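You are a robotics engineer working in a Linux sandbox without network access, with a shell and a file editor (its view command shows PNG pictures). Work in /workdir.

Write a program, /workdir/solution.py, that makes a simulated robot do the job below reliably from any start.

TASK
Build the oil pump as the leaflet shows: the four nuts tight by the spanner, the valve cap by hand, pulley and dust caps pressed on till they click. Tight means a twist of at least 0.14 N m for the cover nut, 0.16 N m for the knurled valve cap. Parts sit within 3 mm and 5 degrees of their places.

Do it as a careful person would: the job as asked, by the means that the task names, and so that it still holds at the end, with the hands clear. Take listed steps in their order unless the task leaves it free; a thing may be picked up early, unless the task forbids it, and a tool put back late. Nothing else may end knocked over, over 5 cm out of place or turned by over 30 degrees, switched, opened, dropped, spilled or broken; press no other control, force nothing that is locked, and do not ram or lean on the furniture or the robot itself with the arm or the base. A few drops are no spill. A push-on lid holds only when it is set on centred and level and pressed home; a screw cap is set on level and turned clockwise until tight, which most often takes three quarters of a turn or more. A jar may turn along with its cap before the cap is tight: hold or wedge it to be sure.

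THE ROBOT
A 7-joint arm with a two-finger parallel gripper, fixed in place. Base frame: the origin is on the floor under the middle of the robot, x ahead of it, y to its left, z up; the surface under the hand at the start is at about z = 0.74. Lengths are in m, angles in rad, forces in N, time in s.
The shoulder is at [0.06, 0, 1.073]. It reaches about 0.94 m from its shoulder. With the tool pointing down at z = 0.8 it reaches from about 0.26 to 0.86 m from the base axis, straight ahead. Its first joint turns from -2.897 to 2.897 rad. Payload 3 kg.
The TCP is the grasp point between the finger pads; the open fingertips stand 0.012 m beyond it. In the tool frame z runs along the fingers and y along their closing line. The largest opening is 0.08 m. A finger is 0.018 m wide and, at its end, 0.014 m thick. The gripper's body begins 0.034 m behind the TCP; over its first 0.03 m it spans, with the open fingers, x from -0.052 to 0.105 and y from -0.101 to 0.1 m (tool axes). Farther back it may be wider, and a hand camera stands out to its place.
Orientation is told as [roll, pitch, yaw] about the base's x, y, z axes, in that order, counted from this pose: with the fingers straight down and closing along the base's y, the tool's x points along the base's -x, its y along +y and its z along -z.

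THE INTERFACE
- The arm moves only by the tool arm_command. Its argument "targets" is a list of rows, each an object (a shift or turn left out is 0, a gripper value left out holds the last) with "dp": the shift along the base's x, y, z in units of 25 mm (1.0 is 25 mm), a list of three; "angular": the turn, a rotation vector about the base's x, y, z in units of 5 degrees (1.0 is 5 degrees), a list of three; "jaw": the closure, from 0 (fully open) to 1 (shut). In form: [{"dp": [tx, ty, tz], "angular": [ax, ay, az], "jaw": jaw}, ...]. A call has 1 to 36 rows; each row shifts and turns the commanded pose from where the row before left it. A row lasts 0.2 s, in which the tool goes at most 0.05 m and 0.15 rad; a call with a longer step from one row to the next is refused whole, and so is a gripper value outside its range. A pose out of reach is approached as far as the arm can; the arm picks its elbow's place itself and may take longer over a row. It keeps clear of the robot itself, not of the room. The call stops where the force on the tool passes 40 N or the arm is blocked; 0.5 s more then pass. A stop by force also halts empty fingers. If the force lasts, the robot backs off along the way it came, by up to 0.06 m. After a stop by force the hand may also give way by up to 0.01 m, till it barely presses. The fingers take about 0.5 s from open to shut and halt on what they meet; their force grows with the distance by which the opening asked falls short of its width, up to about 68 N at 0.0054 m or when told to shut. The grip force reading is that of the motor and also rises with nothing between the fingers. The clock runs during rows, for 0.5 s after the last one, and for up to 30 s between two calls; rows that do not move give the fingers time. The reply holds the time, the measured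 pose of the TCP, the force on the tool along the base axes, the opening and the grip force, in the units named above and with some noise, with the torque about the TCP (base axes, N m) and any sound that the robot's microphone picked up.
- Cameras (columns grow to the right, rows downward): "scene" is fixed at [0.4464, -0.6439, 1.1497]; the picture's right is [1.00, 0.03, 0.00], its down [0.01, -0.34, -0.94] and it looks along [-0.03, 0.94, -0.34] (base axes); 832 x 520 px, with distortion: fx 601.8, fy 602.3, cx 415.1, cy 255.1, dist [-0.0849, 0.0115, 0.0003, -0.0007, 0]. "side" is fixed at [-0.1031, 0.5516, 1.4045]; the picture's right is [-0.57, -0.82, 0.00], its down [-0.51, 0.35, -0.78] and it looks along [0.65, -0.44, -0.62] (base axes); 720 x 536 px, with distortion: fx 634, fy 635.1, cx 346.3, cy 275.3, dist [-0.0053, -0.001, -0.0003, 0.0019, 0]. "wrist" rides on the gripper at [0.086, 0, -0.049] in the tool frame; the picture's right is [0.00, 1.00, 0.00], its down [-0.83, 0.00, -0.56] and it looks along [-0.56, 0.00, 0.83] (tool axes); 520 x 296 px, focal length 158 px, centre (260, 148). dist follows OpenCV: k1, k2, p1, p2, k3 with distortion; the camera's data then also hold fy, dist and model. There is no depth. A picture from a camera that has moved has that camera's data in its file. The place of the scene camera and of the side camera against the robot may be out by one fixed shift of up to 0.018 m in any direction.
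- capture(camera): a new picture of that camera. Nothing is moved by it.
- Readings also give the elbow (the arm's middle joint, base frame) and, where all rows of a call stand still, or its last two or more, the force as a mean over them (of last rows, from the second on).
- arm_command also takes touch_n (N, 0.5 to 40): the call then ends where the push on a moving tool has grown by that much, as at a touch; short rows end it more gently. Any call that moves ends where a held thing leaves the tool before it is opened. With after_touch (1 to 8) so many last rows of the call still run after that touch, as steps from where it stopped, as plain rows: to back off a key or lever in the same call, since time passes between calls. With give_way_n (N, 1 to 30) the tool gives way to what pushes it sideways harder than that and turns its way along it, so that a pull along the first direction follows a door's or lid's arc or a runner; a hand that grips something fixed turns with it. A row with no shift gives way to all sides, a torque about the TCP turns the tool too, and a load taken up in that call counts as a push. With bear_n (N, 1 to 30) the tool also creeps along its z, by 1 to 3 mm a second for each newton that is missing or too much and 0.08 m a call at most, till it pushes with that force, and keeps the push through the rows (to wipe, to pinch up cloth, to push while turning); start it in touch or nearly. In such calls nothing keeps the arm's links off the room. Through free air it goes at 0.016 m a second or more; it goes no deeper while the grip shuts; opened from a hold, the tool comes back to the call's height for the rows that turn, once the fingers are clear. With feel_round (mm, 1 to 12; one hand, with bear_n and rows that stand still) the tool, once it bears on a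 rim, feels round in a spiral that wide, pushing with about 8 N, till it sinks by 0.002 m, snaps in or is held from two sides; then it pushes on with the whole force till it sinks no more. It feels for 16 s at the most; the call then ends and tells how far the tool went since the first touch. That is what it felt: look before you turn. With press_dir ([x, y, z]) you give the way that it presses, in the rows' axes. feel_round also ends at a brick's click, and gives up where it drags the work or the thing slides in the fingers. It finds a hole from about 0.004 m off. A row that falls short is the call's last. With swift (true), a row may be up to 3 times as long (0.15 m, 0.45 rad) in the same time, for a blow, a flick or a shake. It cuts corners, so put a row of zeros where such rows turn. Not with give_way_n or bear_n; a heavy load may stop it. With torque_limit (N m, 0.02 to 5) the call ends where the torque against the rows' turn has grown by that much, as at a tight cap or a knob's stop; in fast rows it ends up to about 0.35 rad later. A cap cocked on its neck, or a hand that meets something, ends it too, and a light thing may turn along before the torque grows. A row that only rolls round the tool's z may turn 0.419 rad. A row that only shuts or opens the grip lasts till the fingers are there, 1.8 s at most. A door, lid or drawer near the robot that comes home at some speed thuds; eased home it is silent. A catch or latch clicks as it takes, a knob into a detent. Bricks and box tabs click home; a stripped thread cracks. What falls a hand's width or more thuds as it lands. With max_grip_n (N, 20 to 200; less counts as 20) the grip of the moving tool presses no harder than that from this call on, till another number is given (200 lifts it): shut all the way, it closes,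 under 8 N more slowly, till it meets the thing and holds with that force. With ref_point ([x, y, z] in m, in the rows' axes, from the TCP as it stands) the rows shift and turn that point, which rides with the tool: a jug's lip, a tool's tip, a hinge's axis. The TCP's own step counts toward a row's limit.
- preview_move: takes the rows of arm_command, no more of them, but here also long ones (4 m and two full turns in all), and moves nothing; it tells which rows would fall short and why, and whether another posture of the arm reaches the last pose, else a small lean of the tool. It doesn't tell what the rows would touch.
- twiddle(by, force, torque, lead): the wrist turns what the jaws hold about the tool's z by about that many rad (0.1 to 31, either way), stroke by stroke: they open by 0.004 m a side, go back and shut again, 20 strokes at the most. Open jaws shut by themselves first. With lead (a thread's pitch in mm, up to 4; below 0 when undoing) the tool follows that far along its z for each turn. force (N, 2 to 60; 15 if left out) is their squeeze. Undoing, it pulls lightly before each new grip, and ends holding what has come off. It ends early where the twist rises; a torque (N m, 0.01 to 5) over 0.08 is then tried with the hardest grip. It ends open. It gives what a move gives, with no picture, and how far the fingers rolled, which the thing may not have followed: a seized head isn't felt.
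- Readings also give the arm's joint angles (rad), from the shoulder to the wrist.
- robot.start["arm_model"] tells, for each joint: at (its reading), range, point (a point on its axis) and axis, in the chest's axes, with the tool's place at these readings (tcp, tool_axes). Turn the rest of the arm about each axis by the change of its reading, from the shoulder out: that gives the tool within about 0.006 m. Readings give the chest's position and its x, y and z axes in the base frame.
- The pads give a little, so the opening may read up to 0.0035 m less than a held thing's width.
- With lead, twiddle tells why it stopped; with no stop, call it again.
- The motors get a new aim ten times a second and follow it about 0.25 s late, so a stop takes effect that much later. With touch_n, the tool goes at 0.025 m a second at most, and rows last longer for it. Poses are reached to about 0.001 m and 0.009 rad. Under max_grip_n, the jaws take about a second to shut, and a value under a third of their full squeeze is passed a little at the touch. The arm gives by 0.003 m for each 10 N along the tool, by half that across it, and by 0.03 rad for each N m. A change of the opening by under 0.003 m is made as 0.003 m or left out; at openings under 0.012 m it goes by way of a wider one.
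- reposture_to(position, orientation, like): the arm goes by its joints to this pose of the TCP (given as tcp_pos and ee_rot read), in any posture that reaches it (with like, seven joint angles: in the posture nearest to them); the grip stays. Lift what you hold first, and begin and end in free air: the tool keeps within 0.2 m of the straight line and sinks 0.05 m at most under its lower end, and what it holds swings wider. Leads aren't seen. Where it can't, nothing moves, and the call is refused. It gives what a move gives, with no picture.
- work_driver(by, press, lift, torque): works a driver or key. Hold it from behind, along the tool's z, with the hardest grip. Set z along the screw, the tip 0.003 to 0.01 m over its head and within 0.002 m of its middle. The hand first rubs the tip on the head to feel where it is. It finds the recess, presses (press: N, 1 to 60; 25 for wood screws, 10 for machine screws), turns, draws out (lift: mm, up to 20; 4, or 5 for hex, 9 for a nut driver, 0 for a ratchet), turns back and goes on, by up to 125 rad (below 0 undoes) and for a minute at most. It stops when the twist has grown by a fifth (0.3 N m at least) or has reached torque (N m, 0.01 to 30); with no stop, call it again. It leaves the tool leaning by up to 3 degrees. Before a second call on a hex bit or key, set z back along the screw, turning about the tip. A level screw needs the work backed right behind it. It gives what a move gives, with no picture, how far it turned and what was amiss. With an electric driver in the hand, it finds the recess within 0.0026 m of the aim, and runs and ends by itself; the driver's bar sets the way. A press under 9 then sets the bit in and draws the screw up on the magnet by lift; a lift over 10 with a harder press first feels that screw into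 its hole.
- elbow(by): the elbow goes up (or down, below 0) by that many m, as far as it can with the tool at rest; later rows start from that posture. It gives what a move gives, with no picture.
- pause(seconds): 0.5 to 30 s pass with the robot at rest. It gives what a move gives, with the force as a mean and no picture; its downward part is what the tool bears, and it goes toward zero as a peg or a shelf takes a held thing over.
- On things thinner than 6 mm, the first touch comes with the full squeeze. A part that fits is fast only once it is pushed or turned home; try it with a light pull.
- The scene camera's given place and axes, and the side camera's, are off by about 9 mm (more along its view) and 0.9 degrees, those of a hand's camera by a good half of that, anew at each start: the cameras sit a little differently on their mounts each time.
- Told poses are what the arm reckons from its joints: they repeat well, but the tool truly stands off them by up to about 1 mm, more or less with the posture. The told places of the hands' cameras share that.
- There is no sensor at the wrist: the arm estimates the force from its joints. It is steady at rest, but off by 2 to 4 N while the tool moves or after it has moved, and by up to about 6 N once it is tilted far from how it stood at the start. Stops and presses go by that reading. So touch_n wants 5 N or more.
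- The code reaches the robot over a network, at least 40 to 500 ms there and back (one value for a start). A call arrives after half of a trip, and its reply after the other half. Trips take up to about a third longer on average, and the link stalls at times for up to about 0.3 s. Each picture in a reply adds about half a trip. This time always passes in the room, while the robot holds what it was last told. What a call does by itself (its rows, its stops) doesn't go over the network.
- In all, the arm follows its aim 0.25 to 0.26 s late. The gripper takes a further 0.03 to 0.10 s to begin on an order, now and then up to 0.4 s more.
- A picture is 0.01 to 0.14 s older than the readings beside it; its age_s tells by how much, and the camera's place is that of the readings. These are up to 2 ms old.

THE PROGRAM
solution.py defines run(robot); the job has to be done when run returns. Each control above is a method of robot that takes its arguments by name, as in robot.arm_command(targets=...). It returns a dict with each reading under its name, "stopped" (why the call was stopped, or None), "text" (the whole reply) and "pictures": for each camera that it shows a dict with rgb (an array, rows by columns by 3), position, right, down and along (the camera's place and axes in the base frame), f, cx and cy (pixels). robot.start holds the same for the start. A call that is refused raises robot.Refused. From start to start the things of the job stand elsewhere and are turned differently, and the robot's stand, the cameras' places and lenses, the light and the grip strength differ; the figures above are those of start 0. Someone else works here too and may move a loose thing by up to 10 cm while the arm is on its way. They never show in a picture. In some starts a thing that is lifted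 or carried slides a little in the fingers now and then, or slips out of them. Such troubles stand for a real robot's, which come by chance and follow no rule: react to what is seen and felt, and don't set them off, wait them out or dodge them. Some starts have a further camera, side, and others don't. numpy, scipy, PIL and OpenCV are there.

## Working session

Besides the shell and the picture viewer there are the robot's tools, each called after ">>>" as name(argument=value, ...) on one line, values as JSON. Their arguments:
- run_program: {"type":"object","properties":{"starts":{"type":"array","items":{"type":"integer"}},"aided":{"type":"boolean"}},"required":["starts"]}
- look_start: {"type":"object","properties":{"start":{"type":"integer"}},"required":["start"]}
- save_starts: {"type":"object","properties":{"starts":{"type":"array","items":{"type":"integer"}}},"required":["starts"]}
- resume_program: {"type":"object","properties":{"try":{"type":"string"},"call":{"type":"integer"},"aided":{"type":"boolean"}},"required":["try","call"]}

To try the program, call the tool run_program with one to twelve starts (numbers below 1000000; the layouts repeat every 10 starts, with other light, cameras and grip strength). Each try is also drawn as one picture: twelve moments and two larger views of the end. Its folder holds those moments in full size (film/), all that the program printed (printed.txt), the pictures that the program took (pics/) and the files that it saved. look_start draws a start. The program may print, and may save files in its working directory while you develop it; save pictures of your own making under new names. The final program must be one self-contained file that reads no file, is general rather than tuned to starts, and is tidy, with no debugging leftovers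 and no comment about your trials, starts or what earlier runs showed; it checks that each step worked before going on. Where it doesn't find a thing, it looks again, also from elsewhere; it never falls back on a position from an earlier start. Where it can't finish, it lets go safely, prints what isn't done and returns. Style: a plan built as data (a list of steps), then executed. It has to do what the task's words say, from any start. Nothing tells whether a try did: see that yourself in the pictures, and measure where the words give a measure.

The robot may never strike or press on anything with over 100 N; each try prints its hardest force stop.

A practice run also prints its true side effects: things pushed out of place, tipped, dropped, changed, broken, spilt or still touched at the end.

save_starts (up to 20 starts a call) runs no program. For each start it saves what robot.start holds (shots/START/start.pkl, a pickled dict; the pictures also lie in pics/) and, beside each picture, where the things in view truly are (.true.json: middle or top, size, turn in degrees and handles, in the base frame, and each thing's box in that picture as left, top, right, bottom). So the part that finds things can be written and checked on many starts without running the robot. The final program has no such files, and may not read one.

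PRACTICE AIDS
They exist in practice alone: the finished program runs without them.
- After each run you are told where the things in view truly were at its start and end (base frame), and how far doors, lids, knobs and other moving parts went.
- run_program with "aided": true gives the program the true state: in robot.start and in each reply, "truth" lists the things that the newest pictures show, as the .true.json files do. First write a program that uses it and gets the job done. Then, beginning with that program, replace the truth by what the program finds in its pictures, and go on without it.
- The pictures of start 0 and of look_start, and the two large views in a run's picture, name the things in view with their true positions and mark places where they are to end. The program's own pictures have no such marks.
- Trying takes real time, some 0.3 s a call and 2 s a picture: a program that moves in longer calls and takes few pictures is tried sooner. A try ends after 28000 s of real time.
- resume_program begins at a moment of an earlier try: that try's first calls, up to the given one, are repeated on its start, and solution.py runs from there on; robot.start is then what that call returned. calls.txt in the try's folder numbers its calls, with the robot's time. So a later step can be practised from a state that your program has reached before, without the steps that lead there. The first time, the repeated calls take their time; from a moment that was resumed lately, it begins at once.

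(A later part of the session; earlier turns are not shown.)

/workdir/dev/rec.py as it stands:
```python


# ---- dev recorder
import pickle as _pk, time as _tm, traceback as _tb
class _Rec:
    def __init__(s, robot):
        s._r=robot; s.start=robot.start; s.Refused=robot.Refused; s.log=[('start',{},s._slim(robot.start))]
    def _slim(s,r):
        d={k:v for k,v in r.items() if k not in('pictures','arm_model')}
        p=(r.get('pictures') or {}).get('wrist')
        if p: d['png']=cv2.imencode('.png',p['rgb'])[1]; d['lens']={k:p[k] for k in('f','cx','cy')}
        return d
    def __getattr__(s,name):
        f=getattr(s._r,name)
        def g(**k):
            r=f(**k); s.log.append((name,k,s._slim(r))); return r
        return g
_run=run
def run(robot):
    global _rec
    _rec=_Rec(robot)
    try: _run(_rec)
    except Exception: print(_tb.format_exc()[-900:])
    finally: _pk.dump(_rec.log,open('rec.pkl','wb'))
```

View /workdir/v/a.png

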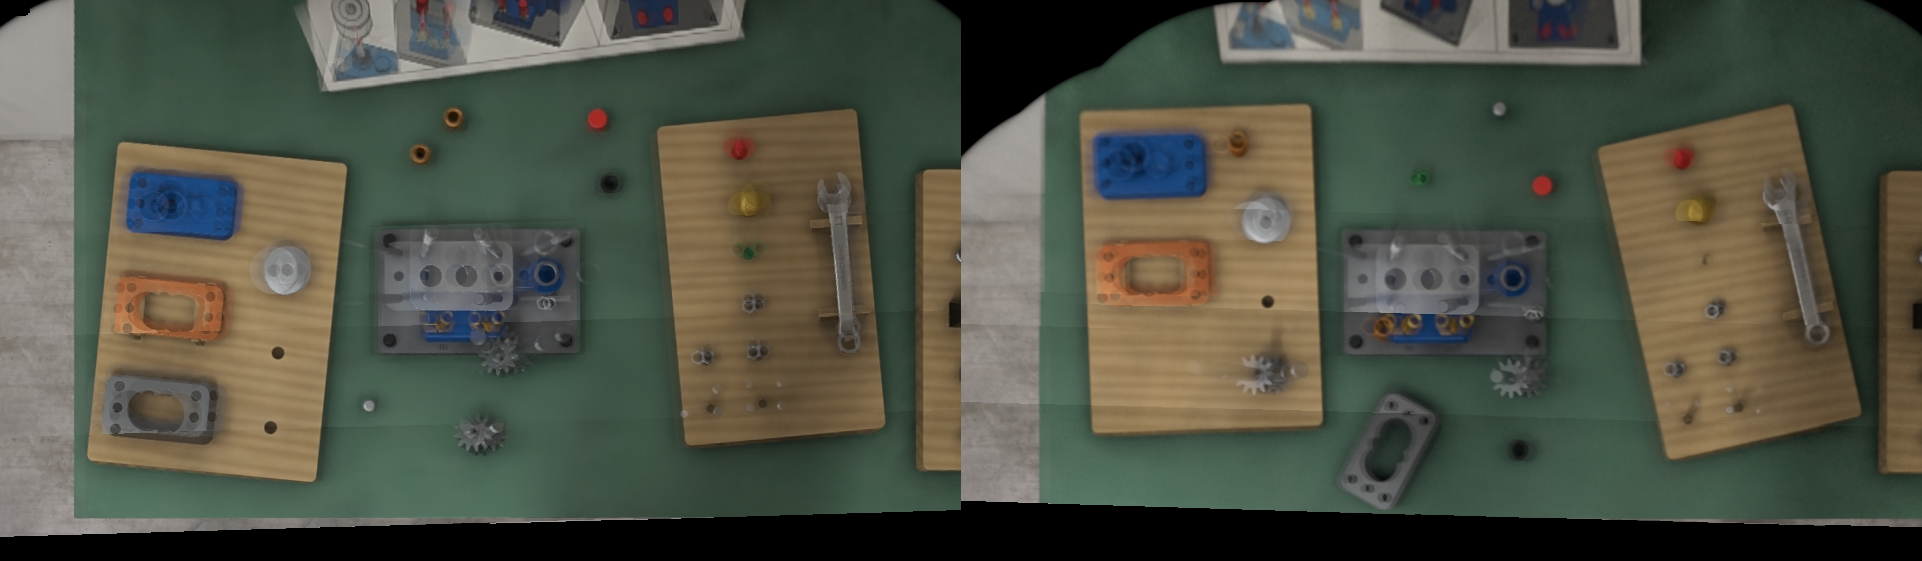

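```bash
cd /workdir && ls -la . src dev && cat dev/build.sh && cat src/a_geometry.py src/b_shapes.py
```

```text
.:
total 76
drwxr-xr-x  9 agent agent  4096 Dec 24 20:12 .
drwxr-xr-x 22 root  root   4096 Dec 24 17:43 ..
drwxr-xr-x  2 agent agent  4096 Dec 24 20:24 dev
drwxr-xr-x  2 agent agent  4096 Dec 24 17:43 pics
drwxr-xr-x 50 agent agent  4096 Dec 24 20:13 runs
drwxr-xr-x 22 agent agent  4096 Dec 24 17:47 shots
-rw-r--r--  1 agent agent 29954 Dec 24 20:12 solution.py
drwxr-xr-x  2 agent agent  4096 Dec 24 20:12 src
drwxr-xr-x  3 agent agent  4096 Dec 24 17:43 start0
drwxr-xr-x  2 agent agent  4096 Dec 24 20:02 v

dev:
total 148
drwxr-xr-x 2 agent agent 4096 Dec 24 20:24 .
drwxr-xr-x 9 agent agent 4096 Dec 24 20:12 ..
-rw-r--r-- 1 agent agent  485 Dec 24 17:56 ba0.py
-rw-r--r-- 1 agent agent  514 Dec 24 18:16 ba1.py
-rw-r--r-- 1 agent agent 3552 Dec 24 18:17 ba2.py
-rw-r--r-- 1 agent agent 1401 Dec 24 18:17 ba3.py
-rw-r--r-- 1 agent agent 1256 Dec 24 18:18 ba4.py
-rw-r--r-- 1 agent agent 1075 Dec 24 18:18 ba5.py
-rwxr-xr-x 1 agent agent  205 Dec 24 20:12 build.sh
-rw-r--r-- 1 agent agent 1017 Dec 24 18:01 crops.py
-rw-r--r-- 1 agent agent  352 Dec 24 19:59 exp.py
-rw-r--r-- 1 agent agent 7604 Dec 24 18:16 geo.py
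-rw-r--r-- 1 agent agent  282 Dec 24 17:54 init0.pkl
-rw-r--r-- 1 agent agent 2551 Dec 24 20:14 lib.py
-rw-r--r-- 1 agent agent 6130 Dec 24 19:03 motion.py
-rw-r--r-- 1 agent agent 1606 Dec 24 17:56 par0.pkl
-rw-r--r-- 1 agent agent 2099 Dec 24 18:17 par1.pkl
-rw-r--r-- 1 agent agent  830 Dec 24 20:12 rec.py
-rw-r--r-- 1 agent agent  462 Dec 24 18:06 snaps.py
-rw-r--r-- 1 agent agent  578 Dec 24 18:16 t1.py
-rw-r--r-- 1 agent agent 1245 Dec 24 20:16 t10.py
-rw-r--r-- 1 agent agent 1967 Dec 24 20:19 t11.py
-rw-r--r-- 1 agent agent 1426 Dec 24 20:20 t12.py
-rw-r--r-- 1 agent agent 1155 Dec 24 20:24 t13.py
-rw-r--r-- 1 agent agent  424 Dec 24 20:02 t2.py
-rw-r--r-- 1 agent agent 1206 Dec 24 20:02 t3.py
-rw-r--r-- 1 agent agent  526 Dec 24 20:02 t4.py
-rw-r--r-- 1 agent agent  556 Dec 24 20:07 t5.py
-rw-r--r-- 1 agent agent  633 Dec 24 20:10 t6.py
-rw-r--r-- 1 agent agent  773 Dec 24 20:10 t7.py
-rw-r--r-- 1 agent agent  387 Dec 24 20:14 t8.py
-rw-r--r-- 1 agent agent 1353 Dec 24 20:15 t9.py
-rw-r--r-- 1 agent agent 2427 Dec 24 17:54 tri0.py
-rw-r--r-- 1 agent agent  765 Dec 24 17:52 util.py
-rw-r--r-- 1 agent agent  306 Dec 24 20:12 x1.py

src:
total 52
drwxr-xr-x 2 agent agent  4096 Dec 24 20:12 .
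drwxr-xr-x 9 agent agent  4096 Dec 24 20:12 ..
-rw-r--r-- 1 agent agent  1742 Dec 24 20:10 a_geometry.py
-rw-r--r-- 1 agent agent  8353 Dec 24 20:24 b_shapes.py
-rw-r--r-- 1 agent agent 13012 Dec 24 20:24 c_eye.py
-rw-r--r-- 1 agent agent  4815 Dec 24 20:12 d_arm.py
-rw-r--r-- 1 agent agent  2730 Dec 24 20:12 e_job.py
#!/bin/bash
cd /workdir; if [ "$1" = final ]; then cat src/*.py > solution.py; else cat src/*.py dev/rec.py $@ > solution.py; fi; python3 -m py_compile solution.py && wc -l solution.py; rm -rf __pycache__
"""Builds the oil pump with the wrist camera as the only eye.

Lengths are in mm and angles in rad. Poses are 4 x 4 matrices in the base frame. The hand frame
sits at the TCP with z up the fingers, y along their closing line and the camera on its -x side.
The pump frame sits on the bench under the gear bores, +x toward the valve, the ports at -y.
"""
from dataclasses import dataclass, field

import cv2
import numpy as np
from scipy.spatial.transform import Rotation

BENCH = 740.0
SHOULDER = np.array([60.0, 0.0, 1073.0])
rad = np.radians


class Trouble(Exception):
    """A step did not come out as it should."""


# ---------------------------------------------------------------- poses

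def frame(x=0.0, y=0.0, z=0.0, yaw=0.0):
    c, s = np.cos(yaw), np.sin(yaw)
    return np.array([[c, -s, 0, x], [s, c, 0, y], [0, 0, 1, z], [0, 0, 0, 1.0]])


def turned(x=0.0, y=0.0, z=0.0):
    pose = np.eye(4)
    pose[:3, :3] = Rotation.from_rotvec([x, y, z]).as_matrix()
    return pose


def inverse(pose):
    out = np.eye(4)
    out[:3, :3] = pose[:3, :3].T
    out[:3, 3] = -pose[:3, 3] @ pose[:3, :3]
    return out


def carry(pose, points):
    return np.asarray(points, float) @ pose[:3, :3].T + pose[:3, 3]


def wrap(angle, period=2 * np.pi):
    return (angle + period / 2) % period - period / 2


def yaw_of(pose):
    return np.arctan2(pose[1, 0] - pose[0, 1], pose[0, 0] + pose[1, 1])


def tilt_of(pose):
    return np.arccos(np.clip(pose[2, 2], -1, 1))


def turn_between(a, b):
    return Rotation.from_matrix(b[:3, :3] @ a[:3, :3].T).as_rotvec()


def apart(a, b):
    """Level distance between two poses."""
    return np.hypot(*(a[:2, 3] - b[:2, 3]))


def at_height(pose, z):
    return frame(z=z - pose[2, 3]) @ pose


# ---------------------------------------------------------------- what the things look like

def ring(r, z, x=0.0, y=0.0, arc=(0, 360)):
    """Points on a level circle, each with its tangent."""
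    span = rad(arc[1] - arc[0])
    n = int(np.clip(span * r / 2.2, 2 * span, 5 * span))
    a = rad(arc[0]) + (np.arange(n) + 0.5) * span / n
    return np.c_[x + r * np.cos(a), y + r * np.sin(a), np.full(n, z), -np.sin(a), np.cos(a), 0 * a]


def line(a, b, z, spacing=5.0):
    a, b = np.array(a, float), np.array(b, float)
    length = np.linalg.norm(b - a)
    n = max(1, round(length / spacing))
    points = a + (b - a) * (np.arange(n)[:, None] + 0.5) / n
    return np.c_[points, np.full(n, z), np.tile(np.r_[(b - a) / length, 0], (n, 1))]


def rectangle(hx, hy, corner, z, x=0.0, y=0.0, spacing=5.0):
    ax, ay = hx - corner, hy - corner
    return np.vstack([line((x - ax, y + s * hy), (x + ax, y + s * hy), z, spacing) for s in (-1, 1)]
                     + [line((x + s * hx, y - ay), (x + s * hx, y + ay), z, spacing) for s in (-1, 1)])


def moved(pose, edges):
    return np.c_[carry(pose, edges[:, :3]), edges[:, 3:] @ pose[:3, :3].T]


def around(edges, count):
    return np.vstack([moved(frame(yaw=k * 2 * np.pi / count), edges) for k in range(count)])


def box(x, y, z0, z1, hx, hy, corner=0.0):
    return x, y, z0, z1, hx, hy, corner


def rod(r, z0, z1, x=0.0, y=0.0):
    return box(x, y, z0, z1, r, r, r)


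@dataclass(eq=False)
class Shape:
    """A kind of thing, standing upright on its origin."""
    name: str
    solids: list                # upright boxes with rounded corners
    edges: list                 # edges that show in a picture
    paint: list                 # (colour, points that have it)
    period: float = 0.0         # the turn after which it looks the same; 0 if it is round
    usual: float = 0.85         # how well its edges and colours match in a plain view
    perch: float = 0.0          # its height over a board where it has a hole or rests there

    def __post_init__(self):
        self.solids = np.array(self.solids, float)
        self.edges = np.vstack(self.edges)
        self.height = self.solids[:, 3].max()
        x, y, _, _, hx, hy, corner = self.solids.T
        self.radius = (np.hypot(abs(x) + hx - corner, abs(y) + hy - corner) + corner).max()
        self.rims = np.vstack([(ring(r, z, x, y) if r == hx else rectangle(hx, hy, 0, z, x, y))[:, :3]
                               for x, y, z0, z1, hx, hy, r in self.solids for z in (z0, z1)])


@dataclass(eq=False)
class Thing:
    shape: Shape
    pose: np.ndarray
    score: float = 0.0

    @property
    def middle(self):
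        return carry(self.pose, [0, 0, self.shape.height / 2])

    def gap(self, points):
        """How far points are from the thing, below zero inside. Heights are surer, so they count threefold."""
        p = carry(inverse(self.pose), points).astype(np.float32)
        nearest = np.full(p.shape[:-1], np.inf, np.float32)
        for x, y, z0, z1, hx, hy, corner in self.shape.solids.tolist():
            dx, dy = abs(p[..., 0] - x) - (hx - corner), abs(p[..., 1] - y) - (hy - corner)
            level = np.hypot(np.maximum(dx, 0), np.maximum(dy, 0)) + np.minimum(np.maximum(dx, dy), 0) - corner
            nearest = np.minimum(nearest, np.maximum(level, 3 * np.maximum(z0 - p[..., 2], p[..., 2] - z1)))
        return nearest


def gaps(points, things, most=10.0):
    """The gap from each point to the bench or the nearest of the things, up to a limit."""
    nearest = np.minimum(3 * (points[..., 2] - BENCH), most)
    low, high = points.reshape(-1, 3).min(0, initial=np.inf), points.reshape(-1, 3).max(0, initial=-np.inf)
    for thing in things:
        rims = carry(thing.pose, thing.shape.rims)
        near, far = rims.min(0) - most, rims.max(0) + most
        if (near < high).all() and (far > low).all():
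            close = ((points > near) & (points < far)).all(-1)
            nearest[close] = np.minimum(nearest[close], thing.gap(points[close]))
    return nearest


STUDS = [(42, 19), (-42, -19), (-42, 19), (42, -19)]
VALVE = (81.7, 0)
PORTS = [(22, -50.2), (-22, -50.2)]


def flange(z):
    return ([rectangle(54, 29, 9, z)] + [ring(4.7, z, x, y) for x, y in STUDS]
            + [ring(4.4, z, x) for x in (-42, 42)])


def pocket(z):
    return [ring(18.1, z, 15, arc=(-120, 120)), ring(18.1, z, -15, arc=(60, 300))]


def gear(name, top, end):
    tooth = [line((13, s * 2), (17.4, s * 0.9), 32.7, 2.2) for s in (-1, 1)]
    tooth += [ring(12, 32.7, arc=(0, 30)), ring(17.6, 32.7, arc=(-15, 15))]
    return Shape(name, [rod(6, 0, top), rod(17, 13, 32.5)], [around(np.vstack(tooth), 12), ring(end, top - 1)],
                 [('grey', ring(9.5, 33)), ('grey', ring(2, top))], rad(30), 0.5, -10)


def board(name, hx, hy):
    return Shape(name, [box(0, 0, 0, 14, hx, hy, 4)], [rectangle(hx, hy, 8, 14, spacing=12)],
                 [('wood', rectangle(hx - 7, hy - 7, 0, 14, spacing=40))], np.pi)


PUMP = Shape(
    'pump',
    [box(14, -10, 0, 10, 100, 62, 6), box(0, 0, 10, 40, 54, 29, 8), box(0, -45, 10, 22, 37.8, 17),
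     box(62, 0, 10, 32, 12, 10), rod(14, 10, 44, *VALVE), rod(9.5, 44, 53, *VALVE)]
    + [rod(4, 40, 83, *p) for p in STUDS] + [rod(9.5, 22, 29, *p) for p in PORTS] + [rod(6, 29, 38, *p) for p in PORTS]
    + [rod(7.5, 10, 16, x, y) for x in (-74, 102) for y in (-60, 40)],
    [rectangle(100, 62, 8, 10, 14, -10, 8), rectangle(54, 29.1, 9, 40), ring(6.65, 53, *VALVE), ring(9.4, 53, *VALVE),
     line((-37, -61.8), (37, -61.8), 22)] + [line((x, -61), (x, -33), 22) for x in (-37.8, 37.8)]
    + [ring(9.1, 40, x) for x in (-15, 15)] + [ring(4.05, 40, x) for x in (-42, 42)]
    + [ring(3.75, 38, *p) for p in PORTS] + [ring(2.95, 83, *p) for p in STUDS],
    [('blue', rectangle(7, 9, 0, 22, 0, -48)), ('grey', rectangle(30, 19, 0, 40, spacing=15))], 2 * np.pi, 0.75)
WIDE_BOARD = board('wide board', 118, 162)
NARROW_BOARD = board('narrow board', 100, 162)
LEAFLET = Shape('leaflet', [box(0, 40, 0, 300, 600, 40)], [line((-200, 0), (200, 0), 0, 12)],
                [('paper', line((-200, 6), (200, 6), 0, 40))], 2 * np.pi)
BUSH = Shape('bush', [rod(9, 0, 18)], [ring(9, 16.9), ring(6.5, 17.3)], [('bronze', ring(7.7, 18))])
DOWEL = Shape('dowel', [rod(4, 0, 42)], [ring(3.9, 41)], [('grey', ring(1.5, 42))], usual=0.73, perch=-10)
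CHAMBER = Shape('chamber', [box(0, 0, 0, 20, 54, 29, 8)], flange(20) + pocket(20),
                [('grey', rectangle(30, 24, 22, 20))], np.pi)
LONG_GEAR = gear('long gear', 78, 5)
SHORT_GEAR = gear('short gear', 46, 6)
GASKET = Shape('gasket', [box(0, 0, 0, 2, 54, 29, 8)], flange(1.7) + pocket(1.7),
               [('copper', rectangle(30, 24, 22, 2))], np.pi, perch=12)
COVER = Shape('cover', [box(0, 0, 0, 12, 54, 29, 8), rod(14, 12, 21, -15), rod(11.7, 12, 17.5, 15)],
              flange(12) + [ring(14, 21, -15), ring(11.3, 21, -15), ring(11.7, 16, 15)],
              [('blue', rectangle(30, 24, 22, 12))], 2 * np.pi)
NUT = Shape('nut', [rod(7.2, 0, 11)], [around(line((6.5, -3), (6.5, 3), 10.6, 2), 6), ring(4, 11)],
            [('grey', ring(5.4, 11))], rad(60), 0.8)
PISTON = Shape('piston', [rod(6, 0, 16)], [ring(5.9, 14.7)], [('grey', ring(3, 16))])
SPRING = Shape('spring', [rod(6, 0, 23)], [ring(5.8, 22), ring(3.5, 22.7)], [('green', ring(4.7, 23))], usual=0.72)
VALVE_CAP = Shape('valve cap', [rod(13.4, 0, 17)], [ring(12.6, 16.6)], [('brass', ring(8, 17))], usual=0.68)
SEAL = Shape('seal', [rod(11, 0, 10)], [ring(11, 9.2), ring(6.4, 9.5)], [('black', ring(8.7, 10))], usual=0.7)
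PULLEY = Shape('pulley', [rod(22, 0, 16)], [ring(22, 15.6), ring(5.1, 16)], [('grey', ring(14, 16))])
DUST_CAP = Shape('dust cap', [rod(9, 0, 14.5)], [ring(9, 13.8)], [('red', ring(5, 14.5))], usual=0.9)

# The spanner's origin is under the middle of its shank, its open jaw at +x.
JAW = frame(62.85, 2.45, 4, rad(15))
SPANNER = Shape(
    'spanner', [box(-14, 0, 2, 6, 66, 6.5), rod(10.3, 0, 8.7, -88), rod(14.9, 1.5, 6.5, 61.3, 2)],
    [ring(7.24, 8.7, -88), ring(10.24, 8.7, -88, arc=(45, 315)),
     ring(14.85, 6.5, 61.3, 1.98, (55, 140)), ring(14.85, 6.5, 61.3, 1.98, (-135, -25))]
    + [line((-74, s * 5.9), (44, s * 7.1), 5) for s in (-1, 1)]
    + [moved(JAW, line((-3, s * 6.8), (9, s * 6.8), 2.5, 2)) for s in (-1, 1)],
    [('grey', line((-70, 0), (50, 0), 6, 10))], 2 * np.pi, perch=10)
```

```bash
cd /workdir && cat src/c_eye.py src/d_arm.py src/e_job.py
```

```text
# ---------------------------------------------------------------- seeing

MOUNT = frame(-86, 0, 49) @ turned(y=-np.arcsin(0.5623)) @ frame(yaw=np.pi / 2) @ turned(x=np.pi)

# Each colour as the logs of red/green, blue/green and green, and the spread of each.
COLOURS = {
    'grey': ((0.0, 0.0, 0.0), (0.2, 0.22, 9)),
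    'paper': ((0.0, 0.0, 1.0), (0.25, 0.25, 0.6)),
    'black': ((0.0, -0.05, -3.0), (0.4, 0.4, 0.7)),
    'wood': ((0.55, -0.8, 0.0), (0.2, 0.3, 9)),
    'blue': ((-1.7, 1.2, 0.0), (1.0, 0.5, 9)),
    'copper': ((1.2, -1.1, 0.0), (0.35, 0.5, 9)),
    'bronze': ((0.78, -1.15, 0.0), (0.35, 0.5, 9)),
    'brass': ((0.45, -1.7, 0.0), (0.25, 0.55, 9)),
    'red': ((2.7, -0.25, 0.0), (0.9, 0.5, 9)),
    'green': ((-1.4, -0.95, 0.0), (0.5, 0.35, 9)),
}
OPPONENT = np.array([[0.2, 0.2, 0.2], [1, -1, 0], [0, -1, 1]], np.float32)


def likeness(colour, rgb):
    """How much linear RGB values look like a colour, from 0 to 1."""
    mean, spread = np.array(COLOURS[colour], np.float32)
    logs = np.log(np.maximum(rgb, 0) + 0.01) @ np.array([[1, 0, 0], [-1, -1, 1], [0, 1, 0]], np.float32)
    return 1 / (1 + ((((logs - mean) / spread) ** 2).sum(-1) / 2) ** 2)


def edge_field(rgb):
    """Edge direction as a complex number of twice its angle, near 1 in size at any clear edge."""
    image = cv2.transform(rgb, OPPONENT)
    gx, gy = cv2.Sobel(image, -1, 1, 0, scale=1 / 8), cv2.Sobel(image, -1, 0, 1, scale=1 / 8)
    add = np.ones((1, 3), np.float32)
    xx, yy, xy = (cv2.transform(product, add) for product in (gx * gx, gy * gy, gx * gy))
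    floor = (0.03 * cv2.blur(rgb[..., 1], (5, 5)) + 0.004) ** 2
    return (yy - xx - 2j * xy) / (xx + yy + floor)


def finger_blocks(width):
    """Corners of convex blocks that make up the two fingers."""
    outlines = [[(0, -12), (14.5, -12), (14.5, 5.5), (0, 5.5)], [(8, 5.5), (15.5, 5.5), (26, 21), (17, 21)],
                [(11, 21), (26, 21), (26, 34), (11, 34)]]
    return [np.array([(x, side * (width / 2 + y), z) for x in (-9, 9) for y, z in outline])
            for side in (-1, 1) for outline in outlines]


def in_line(eye, points, things):
    """Which points have none of the things between them and the eye."""
    ray = eye - points
    ray /= np.linalg.norm(ray, axis=1, keepdims=True)
    marks = points[:, None] + ray[:, None] * np.r_[2.5:12:1.5, 12:90:3][:, None]
    return (gaps(marks, things, 0.0) > -0.4).all(1)


@dataclass(eq=False)
class Eye:
    """The wrist camera: its place on the hand and its response to a grey thing."""
    mount: np.ndarray = field(default_factory=MOUNT.copy)
    white: np.ndarray = field(default_factory=lambda: np.ones(3, np.float32))


class View:
    """One picture with the hand's pose at the time."""

    def __init__(self, eye, picture, hand, width):
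        self.eye, self.hand, self.width = eye, hand, width
        self.lens = np.array([[picture['f'], 0, picture['cx'] - 0.5], [0, picture['f'], picture['cy'] - 0.5], [0, 0, 1]])
        self.raw = (picture['rgb'].astype(np.float32) / 128) ** 2.2
        self.develop()

    def develop(self):
        self.rgb = self.raw / self.eye.white
        self.image = cv2.transform(self.rgb, OPPONENT)
        self.field = edge_field(self.rgb)
        self.clear = np.zeros(self.raw.shape[:2], np.uint8)
        self.clear[3:-3, 3:-3] = 1
        body = np.array([(x, y, 34) for x in (-20, 20) for y in (-100, 100)])
        for block in finger_blocks(self.width) + [body]:
            hull = cv2.convexHull(self.project(carry(self.hand, block)).round().astype(np.int32))
            cv2.fillConvexPoly(self.clear, hull, 0)
            cv2.polylines(self.clear, [hull], True, 0, 4)

    @property
    def camera(self):
        return self.hand @ self.eye.mount

    def project(self, points):
        p = carry(inverse(self.camera), points) @ self.lens.T
        return p[..., :2] / np.maximum(p[..., 2:], 1)

    def sees(self, points, others=()):
        """Which points are in the picture and not behind the fingers or the given things."""
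        rows, columns = self.clear.shape
        u, v = np.clip(self.project(points).round(), 0, [columns - 1, rows - 1]).astype(int).T
        return (self.clear[v, u] > 0) & in_line(self.camera[:3, 3], points, others)

    def edges(self, thing, others=()):
        """The thing's visible edge points, their pixels and the edges' directions in the picture."""
        edges = moved(thing.pose, thing.shape.edges)
        edges = edges[self.sees(edges[:, :3], [thing, *others])]
        pixels = self.project(edges[:, :3])
        along = self.project(edges[:, :3] + 0.1 * edges[:, 3:]) - pixels
        return edges[:, :3], pixels, along / (np.linalg.norm(along, axis=1, keepdims=True) + 1e-9)

    def nearest_edge(self, pixels, along, reach):
        """How far across the strongest nearby edge lies from each pixel, and how much to trust it."""
        steps = np.arange(-reach - 1, reach + 1.01, 0.5)
        across = along[:, ::-1] * [-1, 1]
        profile = sum(sample(self.image, (pixels + k * along)[:, None] + across[:, None] * steps[:, None])
                      for k in (-0.7, 0, 0.7)) / 3
        slope = np.linalg.norm(profile[:, 2:] - profile[:, :-2], axis=-1)
        left, middle, right, steps = slope[:, :-2], slope[:, 1:-1], slope[:, 2:], steps[2:-2]
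        peak = np.where((middle > left) & (middle >= right), middle * np.exp(-0.5 * (steps / reach) ** 2), 0)
        best = np.arange(len(pixels)), peak.argmax(1)
        left, middle, right = left[best], middle[best], right[best]
        offset = steps[best[1]] + 0.25 * (left - right) / np.minimum(left - 2 * middle + right, -1e-9)
        contrast = middle / (profile[..., 0].mean(1) + 0.05)
        return np.where(peak[best] > 0, offset, 0), np.where(peak[best] > 0, np.clip(contrast * 6 - 0.2, 0, 1), 0)


def sample(image, pixels):
    pixels = pixels.astype(np.float32)
    return cv2.remap(image, pixels[..., 0], pixels[..., 1], cv2.INTER_CUBIC, borderMode=cv2.BORDER_REPLICATE)


def fit(views, thing, leeway, others=(), reaches=(3, 2, 1.5), axes=np.eye(4), mount_leeway=None):
    """Moves a thing, and the camera's mount if it has leeway, till its edges lie on those in the views.

    A leeway holds the likely error of the three shifts and the three turns.
    """
    spread = np.r_[leeway, np.zeros(6) if mount_leeway is None else mount_leeway]
    eye, total = views[0].eye, np.zeros(12)
    for reach in reaches:
        rows, misses, trusts = [], [], []
        for view in views:
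            points, pixels, along = view.edges(thing, others)
            if not len(points):
                continue
            miss, trust = view.nearest_edge(pixels, along, reach)
            across, p = along[:, ::-1] * [-1, 1], carry(inverse(view.camera), points)
            slope = np.c_[across, -(across * p[:, :2]).sum(1) / p[:, 2]] * view.lens[0, 0] / p[:, 2:]
            push = slope @ view.camera[:3, :3].T
            lever = np.cross(points - thing.pose[:3, 3], push)
            rows.append(np.c_[push @ axes[:3, :3], lever @ axes[:3, :3], -slope, -np.cross(p, slope)] * spread)
            misses.append(miss)
            trusts.append(trust)
        if not rows:
            break
        rows, misses, trusts = np.vstack(rows), np.concatenate(misses), np.concatenate(trusts)
        step = np.zeros(12)
        for _ in range(6):
            weight = trusts / (1 + ((misses - rows @ step) / (0.3 * reach)) ** 2) / 0.7 ** 2
            step = np.linalg.solve(rows.T @ (rows * weight[:, None]) + np.eye(12), rows.T @ (weight * misses) - total)
        total += step
        step *= spread
        place = thing.pose[:3, 3] + axes[:3, :3] @ step[:3]
        thing.pose = turned(*axes[:3, :3] @ step[3:6]) @ thing.pose
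        thing.pose[:3, 3] = place
        eye.mount = eye.mount @ frame(*step[6:9]) @ turned(*step[9:])
    thing.score = judge(views, thing, others)
    return thing


def judge(views, thing, others=()):
    """How well the views bear out a thing by its edges and its colours, about 1 if it is there."""
    agreement, seen = 0.0, 0.0
    paint = np.zeros((len(thing.shape.paint), 2))
    for view in views:
        points, pixels, along = view.edges(thing, others)
        u, v = pixels.round().astype(int).T
        weight = (100 / np.linalg.norm(thing.pose[:3, 3] - view.camera[:3, 3])) ** 3
        agreement += weight * (view.field[v, u] * (along[:, 0] - 1j * along[:, 1]) ** 2).real.sum()
        seen += weight * len(points)
        for tally, (colour, points) in zip(paint, thing.shape.paint):
            points = carry(thing.pose, points[:, :3])
            u, v = view.project(points[view.sees(points, [thing, *others])]).round().astype(int).T
            tally += weight * likeness(colour, view.rgb[v, u]).sum(), weight * len(u)
    if not seen:
        return 0.0
    colours = np.prod((paint[:, 0] + 1e-3) / (paint[:, 1] + 2e-3))
    return max(agreement / seen, 0) * np.sqrt(colours) / thing.shape.usual


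class Map:
    """A patch of the bench seen from straight above, at any height, merged from several views."""

    def __init__(self, views, centre, half_x, half_y, step, margin=130):
        self.views, self.step, self.layers = views, step, {}
        self.pad = int(margin / step)
        self.size = np.array([2 * int(half / step) + 1 for half in (half_x, half_y)])
        self.corner = at_height(centre, 0) @ frame(*-(self.size // 2) * step)

    def layer(self, z):
        """Edge directions and colours as they would be if everything lay at height z."""
        z = round(z / self.step) * self.step
        if z not in self.layers:
            columns, rows = self.size + 2 * self.pad
            edges, rgb = np.zeros((rows, columns), np.complex64), np.zeros((rows, columns, 3), np.float32)
            total = np.full((rows, columns), 1e-3, np.float32)
            origin = self.corner @ frame(-self.pad * self.step, -self.pad * self.step, z)
            for view in self.views:
                eye = carry(inverse(origin), view.camera[:3, 3]) / self.step
                low = np.maximum(eye[:2] - 1.4 * eye[2], 0).astype(int)
                high = np.minimum(eye[:2] + 1.4 * eye[2], [columns, rows]).astype(int)
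                if (high - low).min() < 8:
                    continue
                plane = inverse(view.camera) @ origin @ frame(*low * self.step)
                warp = view.lens @ (plane[:3, [0, 1, 3]] * [self.step, self.step, 1])
                image, clear = (cv2.warpPerspective(source, warp, tuple((high - low).tolist()),
                                                    flags=cv2.INTER_LINEAR | cv2.WARP_INVERSE_MAP)
                                for source in (view.rgb, view.clear))
                patch = np.s_[low[1]:high[1], low[0]:high[0]]
                y, x = np.ogrid[patch]
                slant = ((x - eye[0]) ** 2 + (y - eye[1]) ** 2) / eye[2] ** 2
                weight = (clear * np.maximum(1 - slant / 1.96, 0) ** 2).astype(np.float32)
                edges[patch] += weight * edge_field(image)
                rgb[patch] += weight[..., None] * image
                total[patch] += weight
            self.layers[z] = {'edges': edges / total, 'rgb': rgb / total[..., None]}
        return self.layers[z]

    def shifted(self, name, x, y, z):
        layer = self.layer(z)
        if name not in layer:
            layer[name] = likeness(name, layer['rgb'])
        i, j = self.pad + round(y / self.step), self.pad + round(x / self.step)
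        return layer[name][i:i + self.size[1], j:j + self.size[0]]

    def search(self, shape, poses, count):
        """The best places for a shape, held in any of the given poses about each point of the map."""
        best, choice = np.zeros(self.size[::-1], np.float32), np.zeros(self.size[::-1], int)
        for k, pose in enumerate(poses):
            edges = moved(pose, shape.edges[::1 + len(shape.edges) // 100])
            score = sum(self.shifted('edges', x, y, z) * complex(tx, -ty) ** 2 for x, y, z, tx, ty, _ in edges.tolist())
            score = np.maximum(score.real, 0) / len(edges)
            for colour, points in shape.paint:
                points = carry(pose, points[::1 + len(points) // 8, :3]).tolist()
                score *= np.sqrt(sum(self.shifted(colour, *point) for point in points) / len(points))
            choice[score > best] = k
            best = np.maximum(best, score)
        found = []
        for _ in range(count):
            _, score, _, (j, i) = cv2.minMaxLoc(best)
            found.append(Thing(shape, self.corner @ frame(j * self.step, i * self.step) @ poses[choice[i, j]], score))
            cv2.circle(best, (j, i), int(min(shape.radius, 25) / self.step) + 1, 0, -1)
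        return found


def stances(shape, heights, step):
    """Upright poses at the given heights, turned so finely that no edge moves by over a step."""
    count = int(np.ceil(shape.period * min(shape.radius, 70) / (2 * step))) or 1
    return [frame(z=z, yaw=k * shape.period / count) for z in heights for k in range(count)]


# ---------------------------------------------------------------- moving

def bearing(pose):
    return np.arctan2(pose[1, 3] - SHOULDER[1], pose[0, 3] - SHOULDER[0])


def wrist(pose):
    """How far the last joint stands from the middle of its range."""
    return wrap(yaw_of(pose) - bearing(pose) - np.pi / 4)


def stretch(pose):
    """Distance from the shoulder to the wrist, which is 719 with the arm straight."""
    x, y, z = carry(inverse(pose), SHOULDER)
    return np.hypot(np.hypot(x, y) - 88, z - 207)


def within_reach(pose):
    """The pose, drawn toward the robot or pushed from it as far as is needed."""
    out = np.array([np.cos(bearing(pose)), np.sin(bearing(pose)), 0])
    while stretch(pose) > 690:
        pose = frame(*-5 * out) @ pose
    while np.hypot(*pose[:2, 3]) < 310:
        pose = frame(*5 * out) @ pose
    return pose


def between(a, b, step, turn):
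    """Evenly spaced poses from a to b that turn the way the wrist can."""
    spin = wrist(b) - wrist(a) + wrap(bearing(b) - bearing(a))
    lean_a, lean_b = (turn_between(np.eye(4), frame(yaw=-yaw_of(pose)) @ pose) for pose in (a, b))
    shift = b[:3, 3] - a[:3, 3]
    count = int(np.ceil(max(1, np.linalg.norm(shift) / step, np.hypot(spin, np.linalg.norm(lean_b - lean_a)) / turn)))
    return [frame(*a[:3, 3] + k * shift, yaw_of(a) + k * spin) @ turned(*lean_a + k * (lean_b - lean_a))
            for k in np.arange(1, count + 1) / count]


class Arm:
    """Sends poses as rows and keeps track of the pose that the robot aims at."""

    def __init__(self, robot):
        self.robot = robot
        self.note(robot.start)
        self.aim = self.pose.copy()

    def note(self, reply):
        self.reply = reply
        self.pose = frame(*np.multiply(reply['tcp_pos'], 1000))
        self.pose[:3, :3] = Rotation.from_euler('xyz', reply['ee_rot']).as_matrix()
        self.width = reply['gripper_width'] * 1000
        self.force = np.array(reply.get('mean force', reply['contact_force']))
        self.torque = np.array(reply['torque'])
        self.stopped = reply.get('stopped') or next((key for key in reply if key.startswith('out of reach')), '')

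    def go(self, *goals, width=None, step=45.0, turn=0.14, rest=0, loaded=False, **options):
        """Goes through the goals and tells whether it got there without a stop."""
        path = [self.aim]
        for goal in goals:
            path += between(path[-1], goal, step, turn)
        path += [path[-1]] * (rest if goals else max(rest, 1))
        rows = [{'dp': ((b[:3, 3] - a[:3, 3]) / 25).tolist(), 'angular': (turn_between(a, b) / rad(5)).tolist()}
                for a, b in zip(path, path[1:])]
        if width is not None:
            rows[0]['jaw'] = float(1 - min(width, 80) / 80)
        for first in range(0, len(rows), 36):
            self.note(self.robot.arm_command(targets=rows[first:first + 36], **options))
            if self.stopped:
                break
        self.aim = path[-1].copy()
        if self.stopped or 'bear_n' in options:
            self.aim = self.pose.copy()
        elif not loaded:
            self.trust_reading(0.3)
        return not self.stopped

    def trust_reading(self, share):
        """The robot's own aim creeps under load, so ours is drawn toward the pose that it reads."""
        place = self.aim[:3, 3] + share * (self.pose[:3, 3] - self.aim[:3, 3])
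        self.aim = turned(*share * turn_between(self.aim, self.pose)) @ self.aim
        self.aim[:3, 3] = place

    def settle(self, goal, tolerance=0.3):
        """Gets rid of the last error in free air; each small hop frees the joints from their friction."""
        for _ in range(4):
            if apart(self.pose, goal) < tolerance and np.linalg.norm(turn_between(self.pose, goal)) < 0.007:
                return
            self.trust_reading(0.3)
            self.go(frame(z=6) @ goal, goal, rest=1)

    def travel(self, goal, height, **options):
        """Goes up to a height, across and down to the goal."""
        above = at_height(goal, max(height, goal[2, 3]))
        rise = [at_height(self.aim, height)] if self.aim[2, 3] < height - 1 else []
        if abs(self.reply['joint angles'][2]) > 0.4:
            self.go(*rise)
            self.straighten()
            rise = []
        return self.go(*rise, above, goal, rest=1, **options)

    def straighten(self):
        """Brings the elbow back over the arm, where the wrist has its whole range."""
        try:
            self.note(self.robot.reposture_to(
                position=(self.aim[:3, 3] / 1000).tolist(),
                orientation=Rotation.from_matrix(self.aim[:3, :3]).as_euler('xyz').tolist(),
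                like=[bearing(self.aim), 0.0, 0.0, 2.2, 0.0, 0.7, -wrist(self.aim) - np.pi / 4]))
        except self.robot.Refused:
            pass


# ---------------------------------------------------------------- the job

class Job:
    def __init__(self, robot):
        self.robot, self.arm, self.eye = robot, Arm(robot), Eye()
        self.pump = None

    def look(self):
        picture = self.robot.capture(camera='wrist')['pictures']['wrist']
        return View(self.eye, picture, self.arm.pose, self.arm.width)

    def look_from(self, pose):
        self.arm.travel(within_reach(pose), BENCH + 125)
        return self.look()

    def on_pump(self, x=0.0, y=0.0, z=0.0, degrees=0.0):
        return self.pump.pose @ frame(x, y, z, rad(degrees))

    def spot_pump(self, view, centre, half, step):
        pump = Map([view], centre, half, half, step).search(PUMP, stances(PUMP, [BENCH], step), 1)[0]
        return fit([view], pump, (10, 10, 10, 0, 0, 0.1))

    def find_pump(self):
        """Looks round from high up till the pump shows, then from close by to be sure."""
        for radius in (390, 520):
            for degrees in (20, 55, -15, 90, -50, -85):
                view = self.look_from(frame(*SHOULDER[:2], BENCH + 320, rad(degrees)) @ frame(radius))
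                self.pump = self.spot_pump(view, view.hand @ frame(70), 300, 3.0)
                if self.pump.score > 0.3:
                    view = self.look_from(self.on_pump(z=135, degrees=90) @ frame(20))
                    self.pump = self.spot_pump(view, self.pump.pose, 40, 1.5)
                    if self.pump.score > 0.35:
                        return
        raise Trouble('the pump is not to be seen')

    def calibrate(self):
        """Finds where the camera truly sits on the hand, by looking at the pump from several sides."""
        views = []
        self.pump.pose = at_height(self.pump.pose, BENCH)
        for degrees in (0, -25, -70, 25, 80, 130, 175):
            pose = self.on_pump(z=125, degrees=90 + degrees) @ frame(25)
            if abs(wrist(pose)) < rad(160):
                views.append(self.look_from(pose))
                reaches = (8, 6, 4, 3, 2) if len(views) == 1 else (4, 3, 2)
                fit(views, self.pump, (5, 5, 0.01, 0, 0, 0.05), reaches=reaches, mount_leeway=(6, 6, 6, 0.01, 0.01, 0.01))
        fit(views, self.pump, (5, 5, 0.05, 0, 0, 0.05), reaches=(2, 1.5, 1.5), mount_leeway=(6, 6, 6, 0.02, 0.02, 0.02))
        if self.pump.score < 0.4:
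            raise Trouble('the camera could not be set on the pump')

    def survey(self):
        views = []
        for k, y in enumerate((170, 70, -30, -130)):
            for x in np.linspace(-330, 350, 6)[::(-1) ** k]:
                views.append(self.look_from(self.on_pump(x, y, 125, 90)))


def run(robot):
    job = Job(robot)
    job.find_pump()
    job.calibrate()
    job.survey()
```

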